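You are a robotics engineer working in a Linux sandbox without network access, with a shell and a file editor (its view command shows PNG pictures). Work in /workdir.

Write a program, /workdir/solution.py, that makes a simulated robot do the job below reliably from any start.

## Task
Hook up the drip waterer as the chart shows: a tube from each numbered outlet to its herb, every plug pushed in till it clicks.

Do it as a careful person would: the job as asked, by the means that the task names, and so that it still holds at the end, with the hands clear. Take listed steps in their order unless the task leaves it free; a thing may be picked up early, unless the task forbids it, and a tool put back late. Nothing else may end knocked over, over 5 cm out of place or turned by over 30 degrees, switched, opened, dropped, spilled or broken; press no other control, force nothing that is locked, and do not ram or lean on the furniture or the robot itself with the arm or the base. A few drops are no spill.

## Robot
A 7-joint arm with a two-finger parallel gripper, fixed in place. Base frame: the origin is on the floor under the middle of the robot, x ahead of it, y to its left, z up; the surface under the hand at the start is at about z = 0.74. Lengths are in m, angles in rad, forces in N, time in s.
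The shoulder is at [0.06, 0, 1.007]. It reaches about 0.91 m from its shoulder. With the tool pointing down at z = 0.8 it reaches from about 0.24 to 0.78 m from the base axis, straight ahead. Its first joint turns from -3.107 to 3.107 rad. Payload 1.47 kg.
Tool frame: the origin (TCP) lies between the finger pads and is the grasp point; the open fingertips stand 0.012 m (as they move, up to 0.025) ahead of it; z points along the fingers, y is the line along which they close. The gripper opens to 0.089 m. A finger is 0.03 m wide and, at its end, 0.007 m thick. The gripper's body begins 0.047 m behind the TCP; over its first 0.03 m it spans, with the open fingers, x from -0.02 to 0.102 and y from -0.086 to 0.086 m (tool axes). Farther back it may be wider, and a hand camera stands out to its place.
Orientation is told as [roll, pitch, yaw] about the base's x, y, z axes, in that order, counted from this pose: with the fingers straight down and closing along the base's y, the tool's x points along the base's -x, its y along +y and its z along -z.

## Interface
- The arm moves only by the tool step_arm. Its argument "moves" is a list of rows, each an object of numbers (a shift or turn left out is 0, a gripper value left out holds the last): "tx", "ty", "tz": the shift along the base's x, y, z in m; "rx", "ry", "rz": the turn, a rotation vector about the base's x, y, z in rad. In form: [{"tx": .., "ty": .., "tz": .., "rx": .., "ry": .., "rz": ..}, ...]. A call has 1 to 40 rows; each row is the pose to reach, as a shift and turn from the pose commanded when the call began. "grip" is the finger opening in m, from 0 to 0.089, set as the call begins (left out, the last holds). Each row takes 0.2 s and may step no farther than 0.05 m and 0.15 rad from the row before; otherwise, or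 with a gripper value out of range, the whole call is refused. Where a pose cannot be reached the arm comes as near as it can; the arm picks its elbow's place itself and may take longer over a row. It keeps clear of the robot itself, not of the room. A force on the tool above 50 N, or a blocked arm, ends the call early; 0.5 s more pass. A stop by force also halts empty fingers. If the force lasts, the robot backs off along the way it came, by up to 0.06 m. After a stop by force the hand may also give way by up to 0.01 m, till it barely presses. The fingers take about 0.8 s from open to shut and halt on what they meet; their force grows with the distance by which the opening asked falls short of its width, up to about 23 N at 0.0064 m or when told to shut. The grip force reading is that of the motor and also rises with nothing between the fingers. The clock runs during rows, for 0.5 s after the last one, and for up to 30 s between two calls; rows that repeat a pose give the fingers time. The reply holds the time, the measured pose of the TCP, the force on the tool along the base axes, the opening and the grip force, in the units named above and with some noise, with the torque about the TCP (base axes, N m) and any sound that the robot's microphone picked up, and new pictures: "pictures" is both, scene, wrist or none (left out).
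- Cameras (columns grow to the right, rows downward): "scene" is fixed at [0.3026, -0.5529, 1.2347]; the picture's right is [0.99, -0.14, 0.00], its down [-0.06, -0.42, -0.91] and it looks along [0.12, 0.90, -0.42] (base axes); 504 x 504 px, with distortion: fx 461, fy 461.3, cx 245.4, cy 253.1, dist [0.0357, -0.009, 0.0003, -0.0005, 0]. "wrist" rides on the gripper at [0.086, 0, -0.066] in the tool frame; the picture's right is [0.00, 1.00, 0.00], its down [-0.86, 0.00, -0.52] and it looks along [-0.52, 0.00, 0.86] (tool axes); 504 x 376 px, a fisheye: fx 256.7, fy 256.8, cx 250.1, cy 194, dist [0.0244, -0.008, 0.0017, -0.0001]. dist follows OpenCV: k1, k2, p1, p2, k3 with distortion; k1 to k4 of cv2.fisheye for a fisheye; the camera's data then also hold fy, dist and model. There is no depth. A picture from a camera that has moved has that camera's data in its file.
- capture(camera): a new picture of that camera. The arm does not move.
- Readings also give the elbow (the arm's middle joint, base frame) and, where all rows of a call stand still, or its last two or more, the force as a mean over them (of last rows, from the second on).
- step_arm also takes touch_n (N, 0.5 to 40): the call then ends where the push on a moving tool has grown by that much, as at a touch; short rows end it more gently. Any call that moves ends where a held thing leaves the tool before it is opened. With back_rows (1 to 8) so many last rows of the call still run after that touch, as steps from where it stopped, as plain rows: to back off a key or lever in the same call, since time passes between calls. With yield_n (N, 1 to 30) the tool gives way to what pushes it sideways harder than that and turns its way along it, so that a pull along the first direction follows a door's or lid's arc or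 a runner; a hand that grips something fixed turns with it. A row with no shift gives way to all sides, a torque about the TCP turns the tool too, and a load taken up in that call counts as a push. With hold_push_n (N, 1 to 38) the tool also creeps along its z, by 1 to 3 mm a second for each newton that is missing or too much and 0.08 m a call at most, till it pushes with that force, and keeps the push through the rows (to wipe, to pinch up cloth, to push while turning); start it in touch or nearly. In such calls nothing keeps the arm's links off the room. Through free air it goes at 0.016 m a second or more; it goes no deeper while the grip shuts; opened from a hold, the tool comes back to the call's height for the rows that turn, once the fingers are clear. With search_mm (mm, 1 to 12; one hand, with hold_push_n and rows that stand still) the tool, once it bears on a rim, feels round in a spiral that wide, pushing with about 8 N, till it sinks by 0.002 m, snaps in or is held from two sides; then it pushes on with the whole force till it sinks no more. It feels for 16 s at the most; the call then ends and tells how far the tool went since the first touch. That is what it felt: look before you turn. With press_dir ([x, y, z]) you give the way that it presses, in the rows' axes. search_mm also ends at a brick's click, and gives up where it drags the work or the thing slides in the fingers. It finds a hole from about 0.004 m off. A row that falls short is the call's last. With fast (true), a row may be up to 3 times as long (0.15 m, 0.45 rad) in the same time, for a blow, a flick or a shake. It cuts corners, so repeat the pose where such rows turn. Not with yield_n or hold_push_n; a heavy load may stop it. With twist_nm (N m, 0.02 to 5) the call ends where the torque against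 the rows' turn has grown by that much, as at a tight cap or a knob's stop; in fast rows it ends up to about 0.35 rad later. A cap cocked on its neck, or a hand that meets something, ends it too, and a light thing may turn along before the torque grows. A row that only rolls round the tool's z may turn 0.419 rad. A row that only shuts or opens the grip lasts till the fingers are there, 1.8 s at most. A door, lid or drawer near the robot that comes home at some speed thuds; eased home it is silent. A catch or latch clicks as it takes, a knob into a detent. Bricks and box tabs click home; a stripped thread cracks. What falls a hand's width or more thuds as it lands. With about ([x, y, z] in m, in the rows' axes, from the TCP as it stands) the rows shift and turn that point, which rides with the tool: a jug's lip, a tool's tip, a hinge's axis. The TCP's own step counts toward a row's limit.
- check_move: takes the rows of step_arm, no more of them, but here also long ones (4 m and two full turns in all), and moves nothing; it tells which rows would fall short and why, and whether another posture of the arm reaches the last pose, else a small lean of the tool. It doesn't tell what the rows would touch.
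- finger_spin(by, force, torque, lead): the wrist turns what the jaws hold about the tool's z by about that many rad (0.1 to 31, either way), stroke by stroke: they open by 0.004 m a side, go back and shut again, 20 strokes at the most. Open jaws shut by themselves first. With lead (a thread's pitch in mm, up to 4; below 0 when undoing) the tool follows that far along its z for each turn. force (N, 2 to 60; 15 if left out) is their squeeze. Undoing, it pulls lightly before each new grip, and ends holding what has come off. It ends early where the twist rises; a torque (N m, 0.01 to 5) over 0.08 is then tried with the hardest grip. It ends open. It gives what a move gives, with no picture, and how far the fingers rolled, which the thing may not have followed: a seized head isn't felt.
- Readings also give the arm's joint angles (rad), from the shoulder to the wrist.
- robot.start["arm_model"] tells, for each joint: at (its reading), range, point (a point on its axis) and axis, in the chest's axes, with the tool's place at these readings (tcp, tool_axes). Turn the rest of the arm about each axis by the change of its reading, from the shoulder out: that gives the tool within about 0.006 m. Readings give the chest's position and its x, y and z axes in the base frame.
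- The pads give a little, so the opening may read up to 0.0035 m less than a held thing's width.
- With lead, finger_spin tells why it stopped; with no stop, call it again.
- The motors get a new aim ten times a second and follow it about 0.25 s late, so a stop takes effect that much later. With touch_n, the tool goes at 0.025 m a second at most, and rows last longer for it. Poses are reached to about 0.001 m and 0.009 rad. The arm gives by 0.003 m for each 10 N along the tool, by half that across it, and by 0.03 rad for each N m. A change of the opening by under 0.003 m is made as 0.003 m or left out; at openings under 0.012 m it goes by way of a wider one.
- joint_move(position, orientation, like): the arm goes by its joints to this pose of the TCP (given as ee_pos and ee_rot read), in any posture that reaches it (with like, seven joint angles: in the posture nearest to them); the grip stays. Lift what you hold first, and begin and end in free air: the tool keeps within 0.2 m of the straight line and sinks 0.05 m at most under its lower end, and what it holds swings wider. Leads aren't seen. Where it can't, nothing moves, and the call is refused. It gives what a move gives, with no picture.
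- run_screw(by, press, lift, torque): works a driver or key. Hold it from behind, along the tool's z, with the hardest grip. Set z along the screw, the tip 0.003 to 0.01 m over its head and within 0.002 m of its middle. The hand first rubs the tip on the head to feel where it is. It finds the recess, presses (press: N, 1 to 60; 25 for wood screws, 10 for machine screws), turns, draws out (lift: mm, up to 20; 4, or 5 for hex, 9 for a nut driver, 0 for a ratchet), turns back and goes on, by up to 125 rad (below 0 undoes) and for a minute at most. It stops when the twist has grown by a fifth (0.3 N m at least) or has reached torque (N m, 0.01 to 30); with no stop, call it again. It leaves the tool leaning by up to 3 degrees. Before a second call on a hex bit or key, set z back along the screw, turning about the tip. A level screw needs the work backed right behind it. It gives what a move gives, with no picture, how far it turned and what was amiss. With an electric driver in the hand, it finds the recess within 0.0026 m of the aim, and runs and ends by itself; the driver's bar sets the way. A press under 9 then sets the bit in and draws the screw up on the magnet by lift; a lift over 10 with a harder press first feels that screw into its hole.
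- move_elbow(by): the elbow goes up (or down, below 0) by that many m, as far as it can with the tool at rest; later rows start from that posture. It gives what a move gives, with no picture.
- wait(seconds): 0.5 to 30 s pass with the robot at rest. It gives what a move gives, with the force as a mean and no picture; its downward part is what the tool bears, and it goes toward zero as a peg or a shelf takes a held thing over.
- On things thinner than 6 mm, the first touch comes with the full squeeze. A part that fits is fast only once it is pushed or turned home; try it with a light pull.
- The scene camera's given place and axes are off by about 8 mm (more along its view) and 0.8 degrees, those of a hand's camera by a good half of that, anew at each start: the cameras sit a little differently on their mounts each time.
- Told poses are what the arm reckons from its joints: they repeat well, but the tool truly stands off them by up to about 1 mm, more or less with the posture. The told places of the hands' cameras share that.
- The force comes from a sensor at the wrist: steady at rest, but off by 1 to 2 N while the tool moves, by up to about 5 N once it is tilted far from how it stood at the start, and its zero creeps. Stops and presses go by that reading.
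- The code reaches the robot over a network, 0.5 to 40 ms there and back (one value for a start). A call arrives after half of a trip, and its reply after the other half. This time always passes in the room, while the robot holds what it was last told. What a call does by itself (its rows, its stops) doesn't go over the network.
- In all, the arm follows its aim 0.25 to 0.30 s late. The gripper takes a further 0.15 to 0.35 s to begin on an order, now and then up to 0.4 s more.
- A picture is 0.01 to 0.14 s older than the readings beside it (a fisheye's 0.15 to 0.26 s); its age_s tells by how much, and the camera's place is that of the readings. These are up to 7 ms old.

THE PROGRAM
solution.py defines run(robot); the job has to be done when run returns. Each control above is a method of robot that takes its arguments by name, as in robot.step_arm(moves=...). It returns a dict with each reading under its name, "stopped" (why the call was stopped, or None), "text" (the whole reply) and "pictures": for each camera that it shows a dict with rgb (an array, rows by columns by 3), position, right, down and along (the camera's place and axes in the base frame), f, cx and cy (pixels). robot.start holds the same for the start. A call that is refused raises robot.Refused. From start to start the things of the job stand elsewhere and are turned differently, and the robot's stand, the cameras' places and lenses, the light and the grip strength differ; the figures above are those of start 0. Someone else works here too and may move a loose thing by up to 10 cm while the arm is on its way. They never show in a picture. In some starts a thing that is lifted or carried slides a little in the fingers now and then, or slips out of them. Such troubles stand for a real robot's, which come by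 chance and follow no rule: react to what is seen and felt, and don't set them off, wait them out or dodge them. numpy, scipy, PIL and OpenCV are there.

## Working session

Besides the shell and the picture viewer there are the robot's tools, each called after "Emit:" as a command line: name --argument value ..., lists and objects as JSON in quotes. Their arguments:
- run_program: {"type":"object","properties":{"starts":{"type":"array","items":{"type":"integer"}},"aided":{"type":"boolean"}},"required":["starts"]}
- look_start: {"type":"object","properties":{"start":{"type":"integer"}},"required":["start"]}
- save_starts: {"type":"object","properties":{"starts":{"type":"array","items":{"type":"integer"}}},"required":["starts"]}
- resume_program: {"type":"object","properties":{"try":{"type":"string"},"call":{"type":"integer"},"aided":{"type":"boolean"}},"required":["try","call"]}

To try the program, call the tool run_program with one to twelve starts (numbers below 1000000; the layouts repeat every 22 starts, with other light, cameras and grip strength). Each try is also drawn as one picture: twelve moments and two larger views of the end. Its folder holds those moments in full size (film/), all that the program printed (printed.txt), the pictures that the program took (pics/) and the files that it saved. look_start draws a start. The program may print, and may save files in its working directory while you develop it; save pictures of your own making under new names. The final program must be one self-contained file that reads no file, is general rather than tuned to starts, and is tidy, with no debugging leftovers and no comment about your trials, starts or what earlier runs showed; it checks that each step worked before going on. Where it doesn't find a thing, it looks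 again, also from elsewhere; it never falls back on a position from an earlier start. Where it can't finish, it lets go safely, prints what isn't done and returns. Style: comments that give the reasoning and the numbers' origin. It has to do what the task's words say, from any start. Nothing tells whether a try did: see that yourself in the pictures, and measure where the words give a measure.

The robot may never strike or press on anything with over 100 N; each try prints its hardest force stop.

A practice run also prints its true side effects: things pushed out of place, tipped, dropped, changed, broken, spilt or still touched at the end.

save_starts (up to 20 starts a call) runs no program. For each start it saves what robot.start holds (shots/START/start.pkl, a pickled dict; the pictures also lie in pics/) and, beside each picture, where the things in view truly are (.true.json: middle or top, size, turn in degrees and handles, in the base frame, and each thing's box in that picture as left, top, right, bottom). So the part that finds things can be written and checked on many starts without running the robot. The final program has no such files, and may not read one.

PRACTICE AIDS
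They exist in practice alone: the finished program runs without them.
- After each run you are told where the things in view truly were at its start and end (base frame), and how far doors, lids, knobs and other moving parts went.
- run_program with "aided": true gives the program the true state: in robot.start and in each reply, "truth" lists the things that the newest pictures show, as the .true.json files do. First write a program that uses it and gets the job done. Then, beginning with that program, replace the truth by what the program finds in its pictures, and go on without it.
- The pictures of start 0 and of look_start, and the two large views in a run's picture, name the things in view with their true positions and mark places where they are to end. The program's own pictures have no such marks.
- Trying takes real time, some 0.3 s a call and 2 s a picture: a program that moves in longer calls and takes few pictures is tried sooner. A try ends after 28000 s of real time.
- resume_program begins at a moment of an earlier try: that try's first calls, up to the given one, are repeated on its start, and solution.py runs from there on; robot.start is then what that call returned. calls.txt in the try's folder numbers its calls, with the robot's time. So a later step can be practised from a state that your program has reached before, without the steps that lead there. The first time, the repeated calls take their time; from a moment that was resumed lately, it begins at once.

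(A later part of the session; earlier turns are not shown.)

```bash
cd /workdir && ls && wc -l src/*.py && cat src/a_base.py src/b_view.py
```

```text
__pycache__
cal0.npy
dev.py
lib0.py
mk.py
mont.py
pics
rp.py
runs
shots
solution.py
src
start0
t1.py
t2.py
t3.py
t4.py
t5.py
t6.py
t7.py
t8.py
t9.py
v
  174 src/a_base.py
  176 src/b_view.py
  197 src/c_plugs.py
  135 src/d_boxes.py
  111 src/e_tubes.py
   63 src/f_chart.py
  145 src/g_grasp.py
  148 src/h_bench.py
  340 src/i_job.py
 1489 total
import itertools

import cv2
import numpy as np
from scipy import ndimage
from scipy.optimize import least_squares, linear_sum_assignment
from scipy.spatial import cKDTree
from scipy.spatial.transform import Rotation

TABLE = 0.74
SHOULDER = np.array([0.06, 0.0, 1.007])
UP = np.array([0.0, 0.0, 1.0])
DEG = np.pi / 180
CAMERA_IN_TOOL = np.array([0.086, 0.0, -0.066])
WIDE_OPEN = 0.089

PLUG_R = 0.0075
BODY = 0.026
STEM = 0.011
COLLAR = 0.008
TUBE_R = 0.00275
TUBE_LENGTH = 0.556
SOCKET_Z = TABLE + 0.0617
CUBE = 0.020


def ahead(heading):
    return np.array([np.cos(heading), np.sin(heading), 0.0])


def left_of(heading):
    return ahead(heading + np.pi / 2)


def wrap(angle):
    return (angle + np.pi) % (2 * np.pi) - np.pi


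def bearing(vector):
    return np.arctan2(vector[..., 1], vector[..., 0])


def norm(vectors):
    return np.linalg.norm(vectors, axis=-1)


def at_height(point, z):
    return np.array([point[0], point[1], z])


# ---------------------------------------------------------------- the arm

FINGERS_DOWN = np.diag([1.0, -1.0, -1.0])


def attitude(heading, lean=0.0, roll=0.0):
    """Tool axes with the camera ahead along `heading`, the hand leaning back and rolled to the right."""
    return Rotation.from_euler('ZXY', [heading, roll, -lean]).as_matrix() @ FINGERS_DOWN


def tool_axes(reply):
    return Rotation.from_euler('xyz', reply['ee_rot']).as_matrix() @ np.diag([-1.0, 1.0, -1.0])


class Pose:
    def __init__(self, pos, heading, lean=0.0, roll=0.0):
        self.pos, self.heading, self.lean, self.roll = np.array(pos, float), heading, lean, roll

    @property
    def axes(self):
        return attitude(self.heading, self.lean, self.roll)

    def shifted(self, shift):
        return Pose(self.pos + shift, self.heading, self.lean, self.roll)

    def at_height(self, z):
        return Pose(at_height(self.pos, z), self.heading, self.lean, self.roll)

    def wrist_turn(self):
        """About the reading of the last joint, which is 0 with the camera facing away from the base."""
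        return wrap(bearing(self.pos - SHOULDER) - self.heading)

    def stretch(self):
        """Shoulder to wrist centre, which sits 0.247 behind the TCP and 0.076 to the side (arm model)."""
        z = self.axes[:, 2]
        out = self.pos - 0.247 * z - SHOULDER
        side = out - z * (out @ z)
        return norm(out - 0.076 * side / norm(side))


class Arm:
    def __init__(self, robot):
        self.robot, self.reply = robot, robot.start

    @property
    def pos(self):
        return np.array(self.reply['ee_pos'])

    @property
    def axes(self):
        return tool_axes(self.reply)

    @property
    def pose(self):
        heading, roll, pitch = Rotation.from_matrix(self.axes @ FINGERS_DOWN).as_euler('ZXY')
        return Pose(self.pos, heading, -pitch, roll)

    @property
    def force(self):
        return np.array(self.reply.get('mean force') or self.reply['wrist_force'])

    @property
    def opening(self):
        return self.reply['opening']

    def step(self, rows, **options):
        keys = ('tx', 'ty', 'tz', 'rx', 'ry', 'rz')
        self.reply = self.robot.step_arm(moves=[dict(zip(keys, map(float, row))) for row in rows], **options)
        return self.reply

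    def shift(self, shift, rows=1, rest=0, **options):
        return self.step([np.asarray(shift) * min(i + 1, rows) / rows for i in range(rows + rest)], **options)

    @property
    def wrist_turn(self):
        joint = self.reply['joint angles'][6]
        return joint + wrap(self.pose.wrist_turn() - joint)

    @staticmethod
    def yaw_between(start, goal, turn):
        """The change of heading, taken the way round that keeps the last joint off its stops."""
        swing = wrap(bearing(goal.pos - SHOULDER) - bearing(start.pos - SHOULDER))
        yaw = wrap(goal.heading - start.heading)
        return yaw + 2 * np.pi * np.round((turn + swing - yaw - goal.wrist_turn()) / (2 * np.pi))

    def path(self, goals, pace):
        """Poses along straight lines through the goals, `pace` metres or three times as many radians apart."""
        start, turn, poses = self.pose, self.wrist_turn, []
        for goal in goals:
            change = np.array([self.yaw_between(start, goal, turn), goal.lean - start.lean, goal.roll - start.roll])
            count = int(np.ceil(max(1, norm(goal.pos - start.pos) / pace, np.abs(change).sum() / (3 * pace))))
            poses += [Pose(start.pos + (goal.pos - start.pos) * t, *([start.heading, start.lean, start.roll] + change * t))
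                      for t in np.arange(1, count + 1) / count]
            start, turn = goal, goal.wrist_turn()
        return poses

    def rows_for(self, poses):
        pos, axes = self.pos, self.axes
        return [np.r_[p.pos - pos, Rotation.from_matrix(p.axes @ axes.T).as_rotvec()] for p in poses]

    def move(self, *goals, pace=0.045, rest=0, **options):
        """Goes through the goals in straight lines; True if it got to the last one."""
        poses = self.path(goals, pace)
        while poses:
            part, poses = poses[:20], poses[20:]
            if poses:
                self.step(self.rows_for(part), **{k: v for k, v in options.items() if k != 'pictures'})
            else:
                self.step(self.rows_for(part + part[-1:] * rest), **options)
            if self.reply['stopped'] or norm(self.pos - part[-1].pos) > 0.004:
                return False
        return True

    def travel(self, goal, **options):
        """A move in free air, which swings round the base rather than cutting past it."""
        start = self.pose
        near, far = (at_height(p.pos - SHOULDER, 0.0) for p in (start, goal))
        swing, yaw = wrap(bearing(far) - bearing(near)), self.yaw_between(start, goal, self.wrist_turn)
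        vias = []
        for t in np.linspace(0, 1, int(abs(swing) / 0.35) + 2)[1:-1]:
            pos = SHOULDER + ahead(bearing(near) + swing * t) * (norm(near) + (norm(far) - norm(near)) * t)
            vias.append(Pose(at_height(pos, start.pos[2] + (goal.pos[2] - start.pos[2]) * t), start.heading + yaw * t,
                             start.lean + (goal.lean - start.lean) * t, start.roll + (goal.roll - start.roll) * t))
        return self.move(*vias, goal, **options)


# ---------------------------------------------------------------- pictures

class View:
    """A picture of the hand camera. `mount` (turn, shift) corrects the camera's told place."""

    def __init__(self, reply, mount):
        picture = reply['pictures']['wrist']
        self.rgb, self.opening = np.asarray(picture['rgb'], np.float32), reply['opening']
        self.tool_pos, self.tool_axes = np.array(reply['ee_pos']), tool_axes(reply)
        u, _, vt = np.linalg.svd(np.array([picture['right'], picture['down'], picture['along']]).T)
        self.told_axes, self.told_pos = u @ vt, np.array(picture['position'], float)
        self.focal = np.array([picture['f'], picture['fy']])
        self.centre = np.array([picture['cx'], picture['cy']])
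        self.dist = np.array(picture['dist'])
        self.remount(mount)
        self.measure_colours()

    def measure_colours(self):
        """Colours are judged against the table's wood in the same picture, which cancels exposure and cast."""
        r, g, b = np.moveaxis(self.rgb, -1, 0)
        woody = (r > 1.03 * g) & (r < 1.45 * g) & (r > 1.25 * b) & (r > 50)
        self.wood = np.median(self.rgb[woody], axis=0) if woody.sum() > 500 else np.array([140.0, 115.0, 80.0])
        weights = np.array([0.299, 0.587, 0.114])
        self.light = (self.rgb @ weights / (self.wood @ weights)).astype(np.float32)
        # Black plastic may shine, but it stays grey, while the wood keeps its colour in the shade.
        self.warmth = np.clip((r - b) / (self.wood[0] - self.wood[2]), 0, 0.8).astype(np.float32)
        self.tone = (np.minimum(self.light, 0.8) + self.warmth) / 2
        per_metre = self.focal[0] / max(self.pos[2] - TABLE, 0.1)
        soft = cv2.GaussianBlur(self.light, (0, 0), 0.6)
        ground = cv2.morphologyEx(soft, cv2.MORPH_CLOSE, disc(int(0.028 * per_metre)))
        # A tube shows a quarter of the brightness around it, its shadow two thirds.
        self.dark = np.clip((0.66 - self.light / np.maximum(ground, 0.05)) / 0.42, 0, 1)
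        # Close up, deep shadows are told from rubber by their colour.
        soft_rgb = cv2.GaussianBlur(self.rgb, (0, 0), 0.8)
        brown = (1 - (soft_rgb[..., 2] + 3) / (soft_rgb[..., 0] + 3)) / (1 - self.wood[2] / self.wood[0])
        self.rubber = (np.clip(2 - 2 * brown, 0, 1) * np.clip(2 * self.dark, 0, 1)).astype(np.float32)
        red = cv2.GaussianBlur((r / self.wood[0] - g / self.wood[1]).astype(np.float32), (0, 0), 0.6)
        level = cv2.morphologyEx(np.maximum(red, 0), cv2.MORPH_OPEN, disc(int(0.034 * per_metre)))
        self.orange = np.clip((red - level) / 0.35, 0, 1.5)
        self.seen = self.clear_of_hand()
        self.lit = self.seen * np.clip((ground - 0.25) / 0.2, 0.05, 1)

    def clear_of_hand(self):
        """1 where the picture shows the room, 0 on the fingers, the palm and the lens's black corners."""
        rows, columns = np.indices(self.light.shape)
        mask = (np.hypot(columns - self.centre[0], rows - self.centre[1]) < 272) & (rows < 345)
        mask = mask.astype(np.uint8)
        half = self.opening / 2
        for side in (-1, 1):
            corners = [[x, side * y, z] for x in (-0.015, 0.015) for y, z in
                       ((half, 0.02), (half + 0.012, 0.02), (half, -0.02), (0.075, -0.045))]
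            hull = cv2.convexHull(self.project_tool(corners).astype(np.int32))
            cv2.fillConvexPoly(mask, hull, 0)
            cv2.polylines(mask, [hull], True, 0, 16)
        mask[:2], mask[:, :2], mask[:, -2:] = 0, 0, 0
        return mask.astype(np.float32)

    def remount(self, mount):
        self.axes = self.told_axes @ Rotation.from_rotvec(mount[:3]).as_matrix()
        self.pos = self.told_pos + self.told_axes @ mount[3:]

    def spread(self, angle):
        k, a2 = self.dist, angle * angle
        return 1 + a2 * (k[0] + a2 * (k[1] + a2 * (k[2] + a2 * k[3])))

    def project(self, points):
        q = (points - self.pos) @ self.axes
        off = np.hypot(q[..., 0], q[..., 1]) + 1e-12
        angle = np.arctan2(off, q[..., 2])
        return q[..., :2] * (angle * self.spread(np.minimum(angle, 1.5)) / off)[..., None] * self.focal + self.centre

    def project_tool(self, points):
        return self.project(self.tool_pos + np.asarray(points) @ self.tool_axes.T)

    def ray(self, pixels):
        m = (np.asarray(pixels, float) - self.centre) / self.focal
        off = norm(m) + 1e-12
        angle = off
        for _ in range(6):
            angle = off / self.spread(angle)
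        return np.concatenate([m * (np.sin(angle) / off)[..., None], np.cos(angle)[..., None]], -1) @ self.axes.T

    def on_level(self, pixels, z):
        ray = self.ray(pixels)
        return self.pos + ray * ((z - self.pos[2]) / np.minimum(ray[..., 2], -1e-3))[..., None]

    def sample(self, image, points):
        """Values of an image of this view at points of the room; 0 outside the picture."""
        pixels = self.project(points).astype(np.float32)
        flat = pixels.reshape(-1, 2)
        padded = np.zeros((-(-len(flat) // 1024) * 1024, 2), np.float32)
        padded[:len(flat)] = flat
        values = cv2.remap(image, padded.reshape(-1, 1024, 2), None, cv2.INTER_LINEAR)
        return values.reshape(len(padded), *image.shape[2:])[:len(flat)].reshape(pixels.shape[:-1] + image.shape[2:])


class Frame:
    """A level frame: u ahead along `heading`, v to its left, z as in the base frame."""

    def __init__(self, origin, heading):
        self.origin, self.heading = at_height(origin, 0.0), heading
        self.axes = np.array([ahead(heading), left_of(heading), UP])

    def to_base(self, local):
        return self.origin + np.asarray(local, float) @ self.axes

    def to_local(self, points):
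        return (np.asarray(points) - self.origin) @ self.axes.T

    def grid(self, us, vs, z):
        u, v = np.meshgrid(us, vs, indexing='ij')
        return self.to_base(np.stack([u, v, np.full_like(u, z)], -1))


def disc(width):
    return cv2.getStructuringElement(cv2.MORPH_ELLIPSE, (width | 1, width | 1))


class Survey:
    """Several views laid over one another at any height: things at that height coincide, others smear out."""
    STEP = 0.0015
    CORNER = np.array([-0.48, -0.80])
    SHAPE = (490, 1000)
    PITCH = 1 / 280     # of the straightened pictures, in metres aside per metre down

    def __init__(self, views, frame):
        self.views, self.frame, self.layers = views, frame, []
        for view in views:
            rays = frame.grid(np.arange(-400, 400) * self.PITCH, np.arange(-520, 520) * self.PITCH, -1.0) - frame.origin
            pixels = view.project(view.pos + rays).astype(np.float32)
            readable = view.lit * (1 - 0.9 * np.minimum(view.orange, 1))
            features = dict(orange=(view.orange, view.seen), warmth=(view.warmth, view.seen),
                            dark=(view.dark, readable), no_tube=((1 - view.dark) ** 2, readable))
            self.layers.append({name: cv2.remap(np.dstack([value * weight, weight]), pixels, None, cv2.INTER_LINEAR)
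                                for name, (value, weight) in features.items()})

    def level(self, name, z):
        """Mean of a feature over the views that see it, and the number of those views."""
        total = np.zeros(self.SHAPE + (2,), np.float32)
        for view, layers in zip(self.views, self.layers):
            u, v, height = self.frame.to_local(view.pos)
            scale = 1 / ((height - z) * self.PITCH)
            warp = np.array([[self.STEP * scale, 0, (self.CORNER[1] - v) * scale + 520],
                             [0, self.STEP * scale, (self.CORNER[0] - u) * scale + 400]])
            total += cv2.warpAffine(layers[name], warp, self.SHAPE[::-1], flags=cv2.INTER_LINEAR | cv2.WARP_INVERSE_MAP)
        return total[..., 0] / np.maximum(total[..., 1], 1e-3), total[..., 1]

    def point(self, cell, z):
        uv = self.CORNER + np.asarray(cell) * self.STEP
        return self.frame.to_base(np.concatenate([uv, np.full(uv.shape[:-1] + (1,), z)], -1))

    def cell(self, points):
        return (self.frame.to_local(points)[..., :2] - self.CORNER) / self.STEP


def tube_bundle(view):
    """Frame at the middle of the tubes that one picture shows, facing across them and away from the robot."""
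    step = 0.0025
    span = np.arange(-0.6, 0.6, step)
    points = Frame(view.pos, 0.0).grid(span, span, TABLE + TUBE_R)
    rgb = view.sample(view.rgb, points)
    # Closing wipes out whatever is thin and dark; a tube is such a line with yellow-brown wood all round.
    ground = cv2.morphologyEx(rgb, cv2.MORPH_CLOSE, disc(9))
    wood = (ground[..., 0] > 1.3 * ground[..., 2]) & (ground[..., 0] > ground[..., 1]) & (ground[..., 0] > 70)
    line = (rgb[..., 0] < 0.55 * ground[..., 0]) & ndimage.binary_erosion(wood, iterations=2)
    labels, _ = ndimage.label(line, np.ones((3, 3)))
    line &= np.bincount(labels.ravel())[labels] > 100
    if line.sum() < 400:
        return None
    soft = cv2.GaussianBlur(line.astype(np.float32), (0, 0), 1.5)
    gx, gy = np.gradient(soft)
    heading = 0.5 * np.arctan2(2 * (gx * gy).sum(), (gx * gx - gy * gy).sum())
    middle = np.median(points[line], axis=0)
    return Frame(middle, heading if ahead(heading) @ (middle - SHOULDER) > 0 else wrap(heading + np.pi))
```

```bash
cd /workdir && cat src/c_plugs.py src/d_boxes.py
```

```text
# ---------------------------------------------------------------- plugs

class Plug:
    """Centre of the orange body and the way its stem points."""

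    def __init__(self, centre, heading, pitch=0.0):
        self.centre, self.heading, self.pitch = np.array(centre, float), heading, pitch
        self.socket = None      # the socket it sits in
        self.mate = None        # the plug at the other end of its tube
        self.tube = None        # points of that tube, from this end on
        self.regret = {}        # by how much the tubes fit worse if another plug is taken as the mate
        self.troubles = 0       # failed tries at taking it where it lies now

    @property
    def axis(self):
        return ahead(self.heading) * np.cos(self.pitch) + UP * np.sin(self.pitch)

    @property
    def shoulder(self):
        return self.centre + self.axis * BODY / 2

    @property
    def rear(self):
        return self.centre - self.axis * (BODY / 2 + COLLAR)

    def reversed(self):
        return Plug(self.centre, wrap(self.heading + np.pi), -self.pitch)


def rod_cover(rays, eye, plug, first, last, radius, blur):
    """How much of each pixel a rod along the plug's axis covers; it runs from `first` to `last` on that axis."""
    axis, to_eye = plug.axis, eye - plug.centre
    cos = rays @ axis
    sin = np.sqrt(np.maximum(1 - cos * cos, 1e-3))
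    beside = np.cross(axis, rays) @ to_eye / sin
    along = (to_eye @ axis - cos * (rays @ to_eye)) / (sin * sin)
    end_face = np.sqrt(np.maximum(radius ** 2 - beside ** 2, 1e-8)) * np.abs(cos) / sin
    inside = ((last - first) / 2 + end_face - np.abs(along - (first + last) / 2)) * sin
    return (1 + np.tanh((radius - np.abs(beside)) / blur)) * (1 + np.tanh(inside / blur)) / 4


def patch_around(view, point, radius):
    """Rows and columns of the clear pixels within `radius` of a point, as seen from the camera."""
    size = radius * view.focal[0] / norm(point - view.pos)
    column, row = view.project(point)
    span = np.arange(-int(size) - 1, int(size) + 2)
    rows, columns = (a.ravel() for a in np.meshgrid(span + int(row), span + int(column)))
    near = ((np.hypot(columns - column, rows - row) < size) & (rows >= 0) & (columns >= 0)
            & (rows < view.seen.shape[0]) & (columns < view.seen.shape[1]))
    rows, columns = rows[near], columns[near]
    clear = view.seen[rows, columns] > 0.5
    return rows[clear], columns[clear], clear.sum() / (np.pi * size * size)


def fit_plug(views, guess, others=()):
    """Fits the plug's outline to the pictures; also returns how much of that outline is orange."""
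    patches = []
    for view in views:
        rows, columns, share = patch_around(view, guess.centre, 0.028)
        if share > 0.7 and norm(guess.centre - view.pos) < 0.62:
            rays = view.ray(np.c_[columns, rows])
            blur = 1.1 * norm(guess.centre - view.pos) / view.focal[0]
            free = np.ones(len(rays))
            for other in others:
                if norm(other.centre - guess.centre) < 0.05:
                    free *= 1 - rod_cover(rays, view.pos, other, -BODY / 2 - blur, BODY / 2 + blur, PLUG_R + blur, blur)
            orange = view.orange[rows, columns]
            full = max(np.percentile(orange, 92), 0.5)
            patches.append((view.pos, rays, blur, free, np.minimum(orange / full, 1), view.dark[rows, columns]))
    if not patches:
        return guess, 0.0

    def outlines(x):
        plug = Plug(x[:3], x[3], x[4])
        for eye, rays, blur, free, orange, dark in patches:
            body = rod_cover(rays, eye, plug, -BODY / 2, BODY / 2, PLUG_R, blur)
            near = np.sign((eye - plug.centre) @ plug.axis)
            ends = [rod_cover(rays, eye, plug, *sorted([s * BODY / 2, s * (BODY / 2 + STEM)]), 0.003, blur)
                    for s in (near, -near)]
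            yield body * (1 - ends[0]), np.maximum(ends[0], ends[1]) * (1 - body), free, orange, dark

    def misfit(x):
        parts = [np.r_[(body - orange) * free, 0.7 * ends * (1 - dark) * free]
                 for body, ends, free, orange, dark in outlines(x)]
        # Where the pictures don't say otherwise, a plug keeps its height and lies level.
        return np.concatenate(parts + [[(x[2] - guess.centre[2]) * 60, x[4] * 4]])

    start = np.r_[guess.centre, guess.heading, guess.pitch]
    x = least_squares(misfit, start, x_scale=[0.001] * 3 + [0.05] * 2, max_nfev=15, xtol=1e-4, ftol=1e-3).x
    shares = [(body * orange * free).sum() / max((body * free).sum(), 1) for body, _, free, orange, _ in outlines(x)]
    return Plug(x[:3], wrap(x[3]), x[4]), float(np.median(shares))


def find_plugs(survey, barred=lambda point: False, known=(), most=10):
    """Loose plugs on and near the table: orange bars with a dark piece at each end."""
    views, span = survey.views, np.arange(-17, 18) * survey.STEP
    i, j = np.meshgrid(span, span, indexing='ij')
    turns, body_kernels, end_kernels = np.arange(12) * np.pi / 12, [], []
    for turn in turns:
        along, beside = np.abs(i * np.cos(turn) + j * np.sin(turn)), np.abs(j * np.cos(turn) - i * np.sin(turn))
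        body = (along < 0.012) & (beside < 0.006)
        flank = (along < 0.012) & (beside > 0.010) & (beside < 0.016)
        ends = (along > 0.015) & (along < 0.023) & (beside < 0.003)
        body_kernels.append((body / body.sum() - 0.5 * flank / flank.sum() - 0.5 * ends / ends.sum()).ravel())
        end_kernels.append(0.3 * (ends / ends.sum()).ravel())
    candidates = []
    for lift in (0, -0.022, 0.022, 0.047, 0.075, 0.105):
        z = TABLE + PLUG_R + lift
        (orange, count), (dark, _) = survey.level('orange', z), survey.level('dark', z)
        orange = np.minimum(orange, 1)
        spots = np.argwhere(((cv2.blur(orange, (7, 7)) > 0.4) & (count > 1.2))[17:-17, 17:-17])
        windows = [np.lib.stride_tricks.sliding_window_view(m, i.shape)[tuple(spots.T)].reshape(len(spots), i.size)
                   for m in (orange, dark)]
        scores = windows[0] @ np.array(body_kernels).T + windows[1] @ np.array(end_kernels).T
        best = np.zeros(orange.shape)
        best[tuple(spots.T)] = scores.max(1)
        for k in np.nonzero((scores.max(1) > 0.35) & (best == ndimage.maximum_filter(best, 7))[tuple(spots.T)])[0]:
            guess = Plug(survey.point(spots[k] + 17, z), survey.frame.heading + turns[scores[k].argmax()])
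            candidates.append((scores[k].max() + 0.1 * (lift == 0), guess))
    plugs = []
    for _, guess in sorted(candidates, key=lambda c: -c[0])[:80]:
        taken = list(known) + plugs
        if len(plugs) < most and not barred(guess.centre) and unexplained_orange(views, guess, taken) > 0.35:
            plug, share = fit_plug(views, guess, taken)
            if share > 0.55 and not barred(plug.centre) and all(norm(plug.centre - p.centre) > 0.011 for p in taken):
                plugs.append(plug)
    return plugs


def unexplained_orange(views, guess, plugs):
    """Orange along a guessed plug that the plugs already found don't account for."""
    points = guess.centre + np.linspace(-0.01, 0.01, 5)[:, None] * guess.axis
    shares = []
    for view in views:
        if view.sample(view.seen, points).min() > 0.5:
            rays = (points - view.pos) / norm(points - view.pos)[:, None]
            orange = np.minimum(view.sample(view.orange, points), 1)
            for plug in plugs:
                orange = orange * (1 - rod_cover(rays, view.pos, plug, -0.015, 0.015, 0.0095, 0.001))
            shares.append(orange.mean())
    return np.median(shares) if shares else 0.0


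def fingertip_corners(view, side):
    half = view.opening / 2
    return view.project_tool([[x, side * y, 0.012] for x in (-0.015, 0.015) for y in (half, half + 0.007)])


def fingertip_extents(views):
    """How far the open fingers reach in the picture: up, inward and between. They alone are dark in every view."""
    bright = cv2.resize(np.percentile([v.light for v in views], 85, axis=0), None, fx=4, fy=4,
                        interpolation=cv2.INTER_CUBIC)
    extents = []
    for side in (-1, 1):
        corners = fingertip_corners(views[0], side)
        (left, top), (right, bottom) = ((corners.min(0) - 25) * 4).astype(int), ((corners.max(0) + 12) * 4).astype(int)
        window = bright[top:bottom, left:right]
        labels, _ = ndimage.label(window < (np.percentile(window, 5) + np.percentile(window, 70)) / 2)
        rows, columns = np.nonzero(labels == 1 + np.argmax(np.bincount(labels.ravel())[1:]))
        pixels = (np.c_[columns + left, rows + top] + 0.5) / 4 - 0.5
        ways = np.array([[0.0, -1.0], [-side, 0.0], [-side * 0.94, -0.34]])
        extents.append((side, ways, (pixels @ ways.T).max(0)))
    return extents


def calibrate(views, plugs, mount):
    """The camera's true place on the hand: the one at which all views agree about where the plugs are."""
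    lone = [p for p in plugs if all(q is p or norm(q.centre - p.centre) > 0.035 for q in plugs)]
    centres = np.array([p.centre for p in lone])
    sightings = []
    for view in views:
        for k, centre in enumerate(centres):
            rows, columns, share = patch_around(view, centre, 0.026)
            way = centre - view.pos
            if share > 0.9 and -way[2] > 0.62 * norm(way):
                orange = view.orange[rows, columns]
                weight = np.clip(orange / max(np.percentile(orange, 92), 0.5) - 0.25, 0, 0.5)
                if weight.sum() > 0.05 * len(rows):
                    sightings.append((view, k, np.c_[columns, rows].T @ weight / weight.sum()))
    extents = fingertip_extents(views)

    def misfit(x):
        points = x[6:].reshape(-1, 3)
        for view in views:
            view.remount(x[:6])
        errors = [(view.project(points[k]) - pixel) / 0.4 for view, k, pixel in sightings]
        errors += [((fingertip_corners(views[0], side) @ ways.T).max(0) - extent) / 0.5
                   for side, ways, extent in extents]
        # The mount is told to about 0.5 degrees and 5 mm; most plugs lie flat on the table.
        return np.concatenate(errors + [x[:3] / (0.5 * DEG), x[3:6] / 0.005, (points[:, 2] - TABLE - PLUG_R) / 0.0005])

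    x = least_squares(misfit, np.r_[mount, centres.ravel()], loss='soft_l1', x_scale=0.001, max_nfev=30).x
    for view in views:
        view.remount(x[:6])
    return x[:6]


# ---------------------------------------------------------------- the waterer and the herb boxes

class Socket:
    def __init__(self, box, offset):
        self.box, self.offset = box, offset
        self.name = None
        self.plugged = False

    @property
    def mouth(self):
        return self.box.frame.to_base([0, self.offset, SOCKET_Z])

    @property
    def heading(self):
        return self.box.frame.heading

    def seated_plug(self):
        plug = Plug(self.mouth - ahead(self.heading) * BODY / 2, self.heading)
        plug.socket = self
        return plug


class Box:
    """A row of sockets on a body. The frame lies in the middle of the mouths and faces into them."""

    def __init__(self, name, count, spacing, width, depth, front, height):
        self.name, self.width, self.depth, self.top = name, width, depth, TABLE + height
        self.front_depth, self.front_top = front[0], TABLE + front[1]       # the low part before the tank or plants
        self.sockets = [Socket(self, ((count - 1) / 2 - k) * spacing) for k in range(count)]     # left to right
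        self.offsets = np.array([socket.offset for socket in self.sockets])
        self.frame = None

    def blocks(self):
        """Lowest and highest corner of the blocks that make up the box, in its own frame."""
        half, floor = self.width / 2, SOCKET_Z - CUBE / 2
        return ([([CUBE, -half, TABLE], [self.depth, half, self.front_top]),
                 ([self.front_depth, -half, TABLE], [self.depth, half, self.top])]
                + [([-0.045 * s.plugged, s.offset - CUBE / 2, floor], [CUBE, s.offset + CUBE / 2, floor + CUBE])
                   for s in self.sockets])

    def distance(self, points, from_above=False):
        """To the box and the plugs in it; `from_above` counts the room under an overhang as taken."""
        local, gaps = self.frame.to_local(points), []
        for low, high in self.blocks():
            low = at_height(low, TABLE - 1) if from_above else low
            gaps.append(norm(np.maximum(np.maximum(low - local, local - high), 0)))
        return np.min(gaps, axis=0)


def make_boxes():
    return [Box('waterer', 5, 0.04, 0.21, 0.184, (0.05, 0.090), 0.140),
            Box('long herb box', 3, 0.11, 0.34, 0.154, (0.07, 0.102), 0.165),
            Box('short herb box', 2, 0.12, 0.245, 0.154, (0.07, 0.102), 0.165)]


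def cube_contrast(views, frame, offsets, shifts):
    """Brightness step across the outline of the black socket cubes, for each shift (u, v, turn) of the frame."""
    along = np.array([-0.006, -0.003, 0.0, 0.003, 0.006])
    total, count = np.zeros(len(shifts)), 0
    cos, sin = np.cos(shifts[:, 2:]), np.sin(shifts[:, 2:])
    for view in views:
        eye = frame.to_local(view.pos)
        gap = max(0.0007, 1.3 * (eye[2] - SOCKET_Z) / view.focal[0])
        pairs = []
        for v, normal in itertools.product(offsets, np.array([[-1.0, 0, 0], [0, 1, 0], [0, -1, 0]])):
            edge = np.array([CUBE / 2, v, SOCKET_Z]) + normal * CUBE / 2
            if norm((eye - edge)[:2]) < 1.1 * (eye[2] - SOCKET_Z):
                # A face that is turned toward the camera ends at its lower edge.
                edge = edge + UP * CUBE / 2 * (-1 if (eye - edge) @ normal > 0 else 1)
                points = edge + along[:, None] * np.cross(normal, UP)
                pairs += list(np.stack([points - normal * gap, points + normal * gap], 1))
        if pairs:
            u, v, z = np.reshape(pairs, (-1, 3)).T
            points = frame.to_base(np.stack([u * cos - v * sin + shifts[:, :1], u * sin + v * cos + shifts[:, 1:2],
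                                             z + 0 * cos], -1))
            light, seen = np.moveaxis(view.sample(np.dstack([view.tone, view.seen]), points), -1, 0)
            clear = seen.reshape(len(shifts), -1, 2).mean((0, 2)) > 0.9
            total += (light[:, 1::2] - light[:, ::2]) @ clear
            count += clear.sum()
    return total / max(count, 1)


def settle_frame(views, frame, offsets, reach, turn):
    """Shifts and turns a box's frame until its cubes' outline fits; returns it with the contrast found."""
    for _ in range(3):
        steps = np.linspace(-1, 1, 9)
        shifts = np.array(list(itertools.product(steps * reach, steps * reach, steps * turn if turn else [0.0])))
        contrast = cube_contrast(views, frame, offsets, shifts)
        best = np.argmax(contrast - 1e-3 * norm(shifts / [reach, reach, turn or 1]))
        frame = Frame(frame.to_base([*shifts[best, :2], 0]), frame.heading + shifts[best, 2])
        reach, turn = reach / 3, turn / 3
    return frame, contrast[best]


def find_boxes(views, frame, boxes):
    """Places each box by its row of black cubes, within 40 degrees of `frame`; False if one isn't to be seen."""
    step, turns = 0.002, np.arange(-40, 41, 2) * DEG
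    us, vs = np.arange(-200, 201) * step, np.arange(-380, 381) * step
    points = frame.grid(us, vs, SOCKET_Z + CUBE / 2)
    # At the height of the cubes' tops, only what stands that high is dark in every view.
    seen = np.array([view.sample(view.seen, points) > 0.9 for view in views])
    light = np.array([view.sample(cv2.GaussianBlur(view.tone, (0, 0), 0.5), points) for view in views])
    light = np.where(seen.any(0), np.minimum((light * seen).max(0), 0.8), 0.4).astype(np.float32)
    cubes = []
    for turn in turns:
        turned = cv2.warpAffine(light, cv2.getRotationMatrix2D((380, 200), turn / DEG, 1), light.shape[::-1],
                                flags=cv2.INTER_LINEAR | cv2.WARP_INVERSE_MAP, borderValue=0.4)
        inside, flank, front = (cv2.blur(turned, size) for size in ((7, 7), (3, 5), (7, 3)))
        around = np.min([np.roll(flank, (-1, 8), (0, 1)), np.roll(flank, (-1, -8), (0, 1)), np.roll(front, 8, 0)], axis=0)
        cubes.append(ndimage.maximum_filter(np.clip(around - inside - np.maximum(inside - 0.3, 0), -0.1, 0.4), 2))
    cubes, found = np.array(cubes), []
    for box in boxes:
        row = np.array([np.roll(cubes, -int(round(offset / step)), 2) for offset in box.offsets])
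        score = row.mean(0) + row.min(0)
        best = np.argwhere(score > max(0.12, 0.3 * score.max()))
        tried = []
        for k, i, j in best[np.argsort(-score[tuple(best.T)])]:
            guess = Frame(Frame(frame.origin, frame.heading + turns[k]).to_base([us[i] - CUBE / 2, vs[j], 0]),
                          frame.heading + turns[k])
            centres = guess.to_base([[CUBE / 2, v, SOCKET_Z] for v in box.offsets])
            if (all(other.distance(centres).min() > 0.012 for other in found)
                    and all(norm(guess.origin - f.origin) > 0.015 for f, _ in tried)):
                settled, contrast = settle_frame(views, guess, box.offsets, 0.006, 4 * DEG)
                tried.append((settled, contrast + score[k, i, j]))
            if len(tried) == 3:
                break
        settled, quality = max(tried, key=lambda t: t[1], default=(None, 0))
        box.quality = [round(float(t[1]), 2) for t in tried]  #dbg
        if quality < 0.4:
            return False
        box.frame = settled
        found.append(box)
    return True
```

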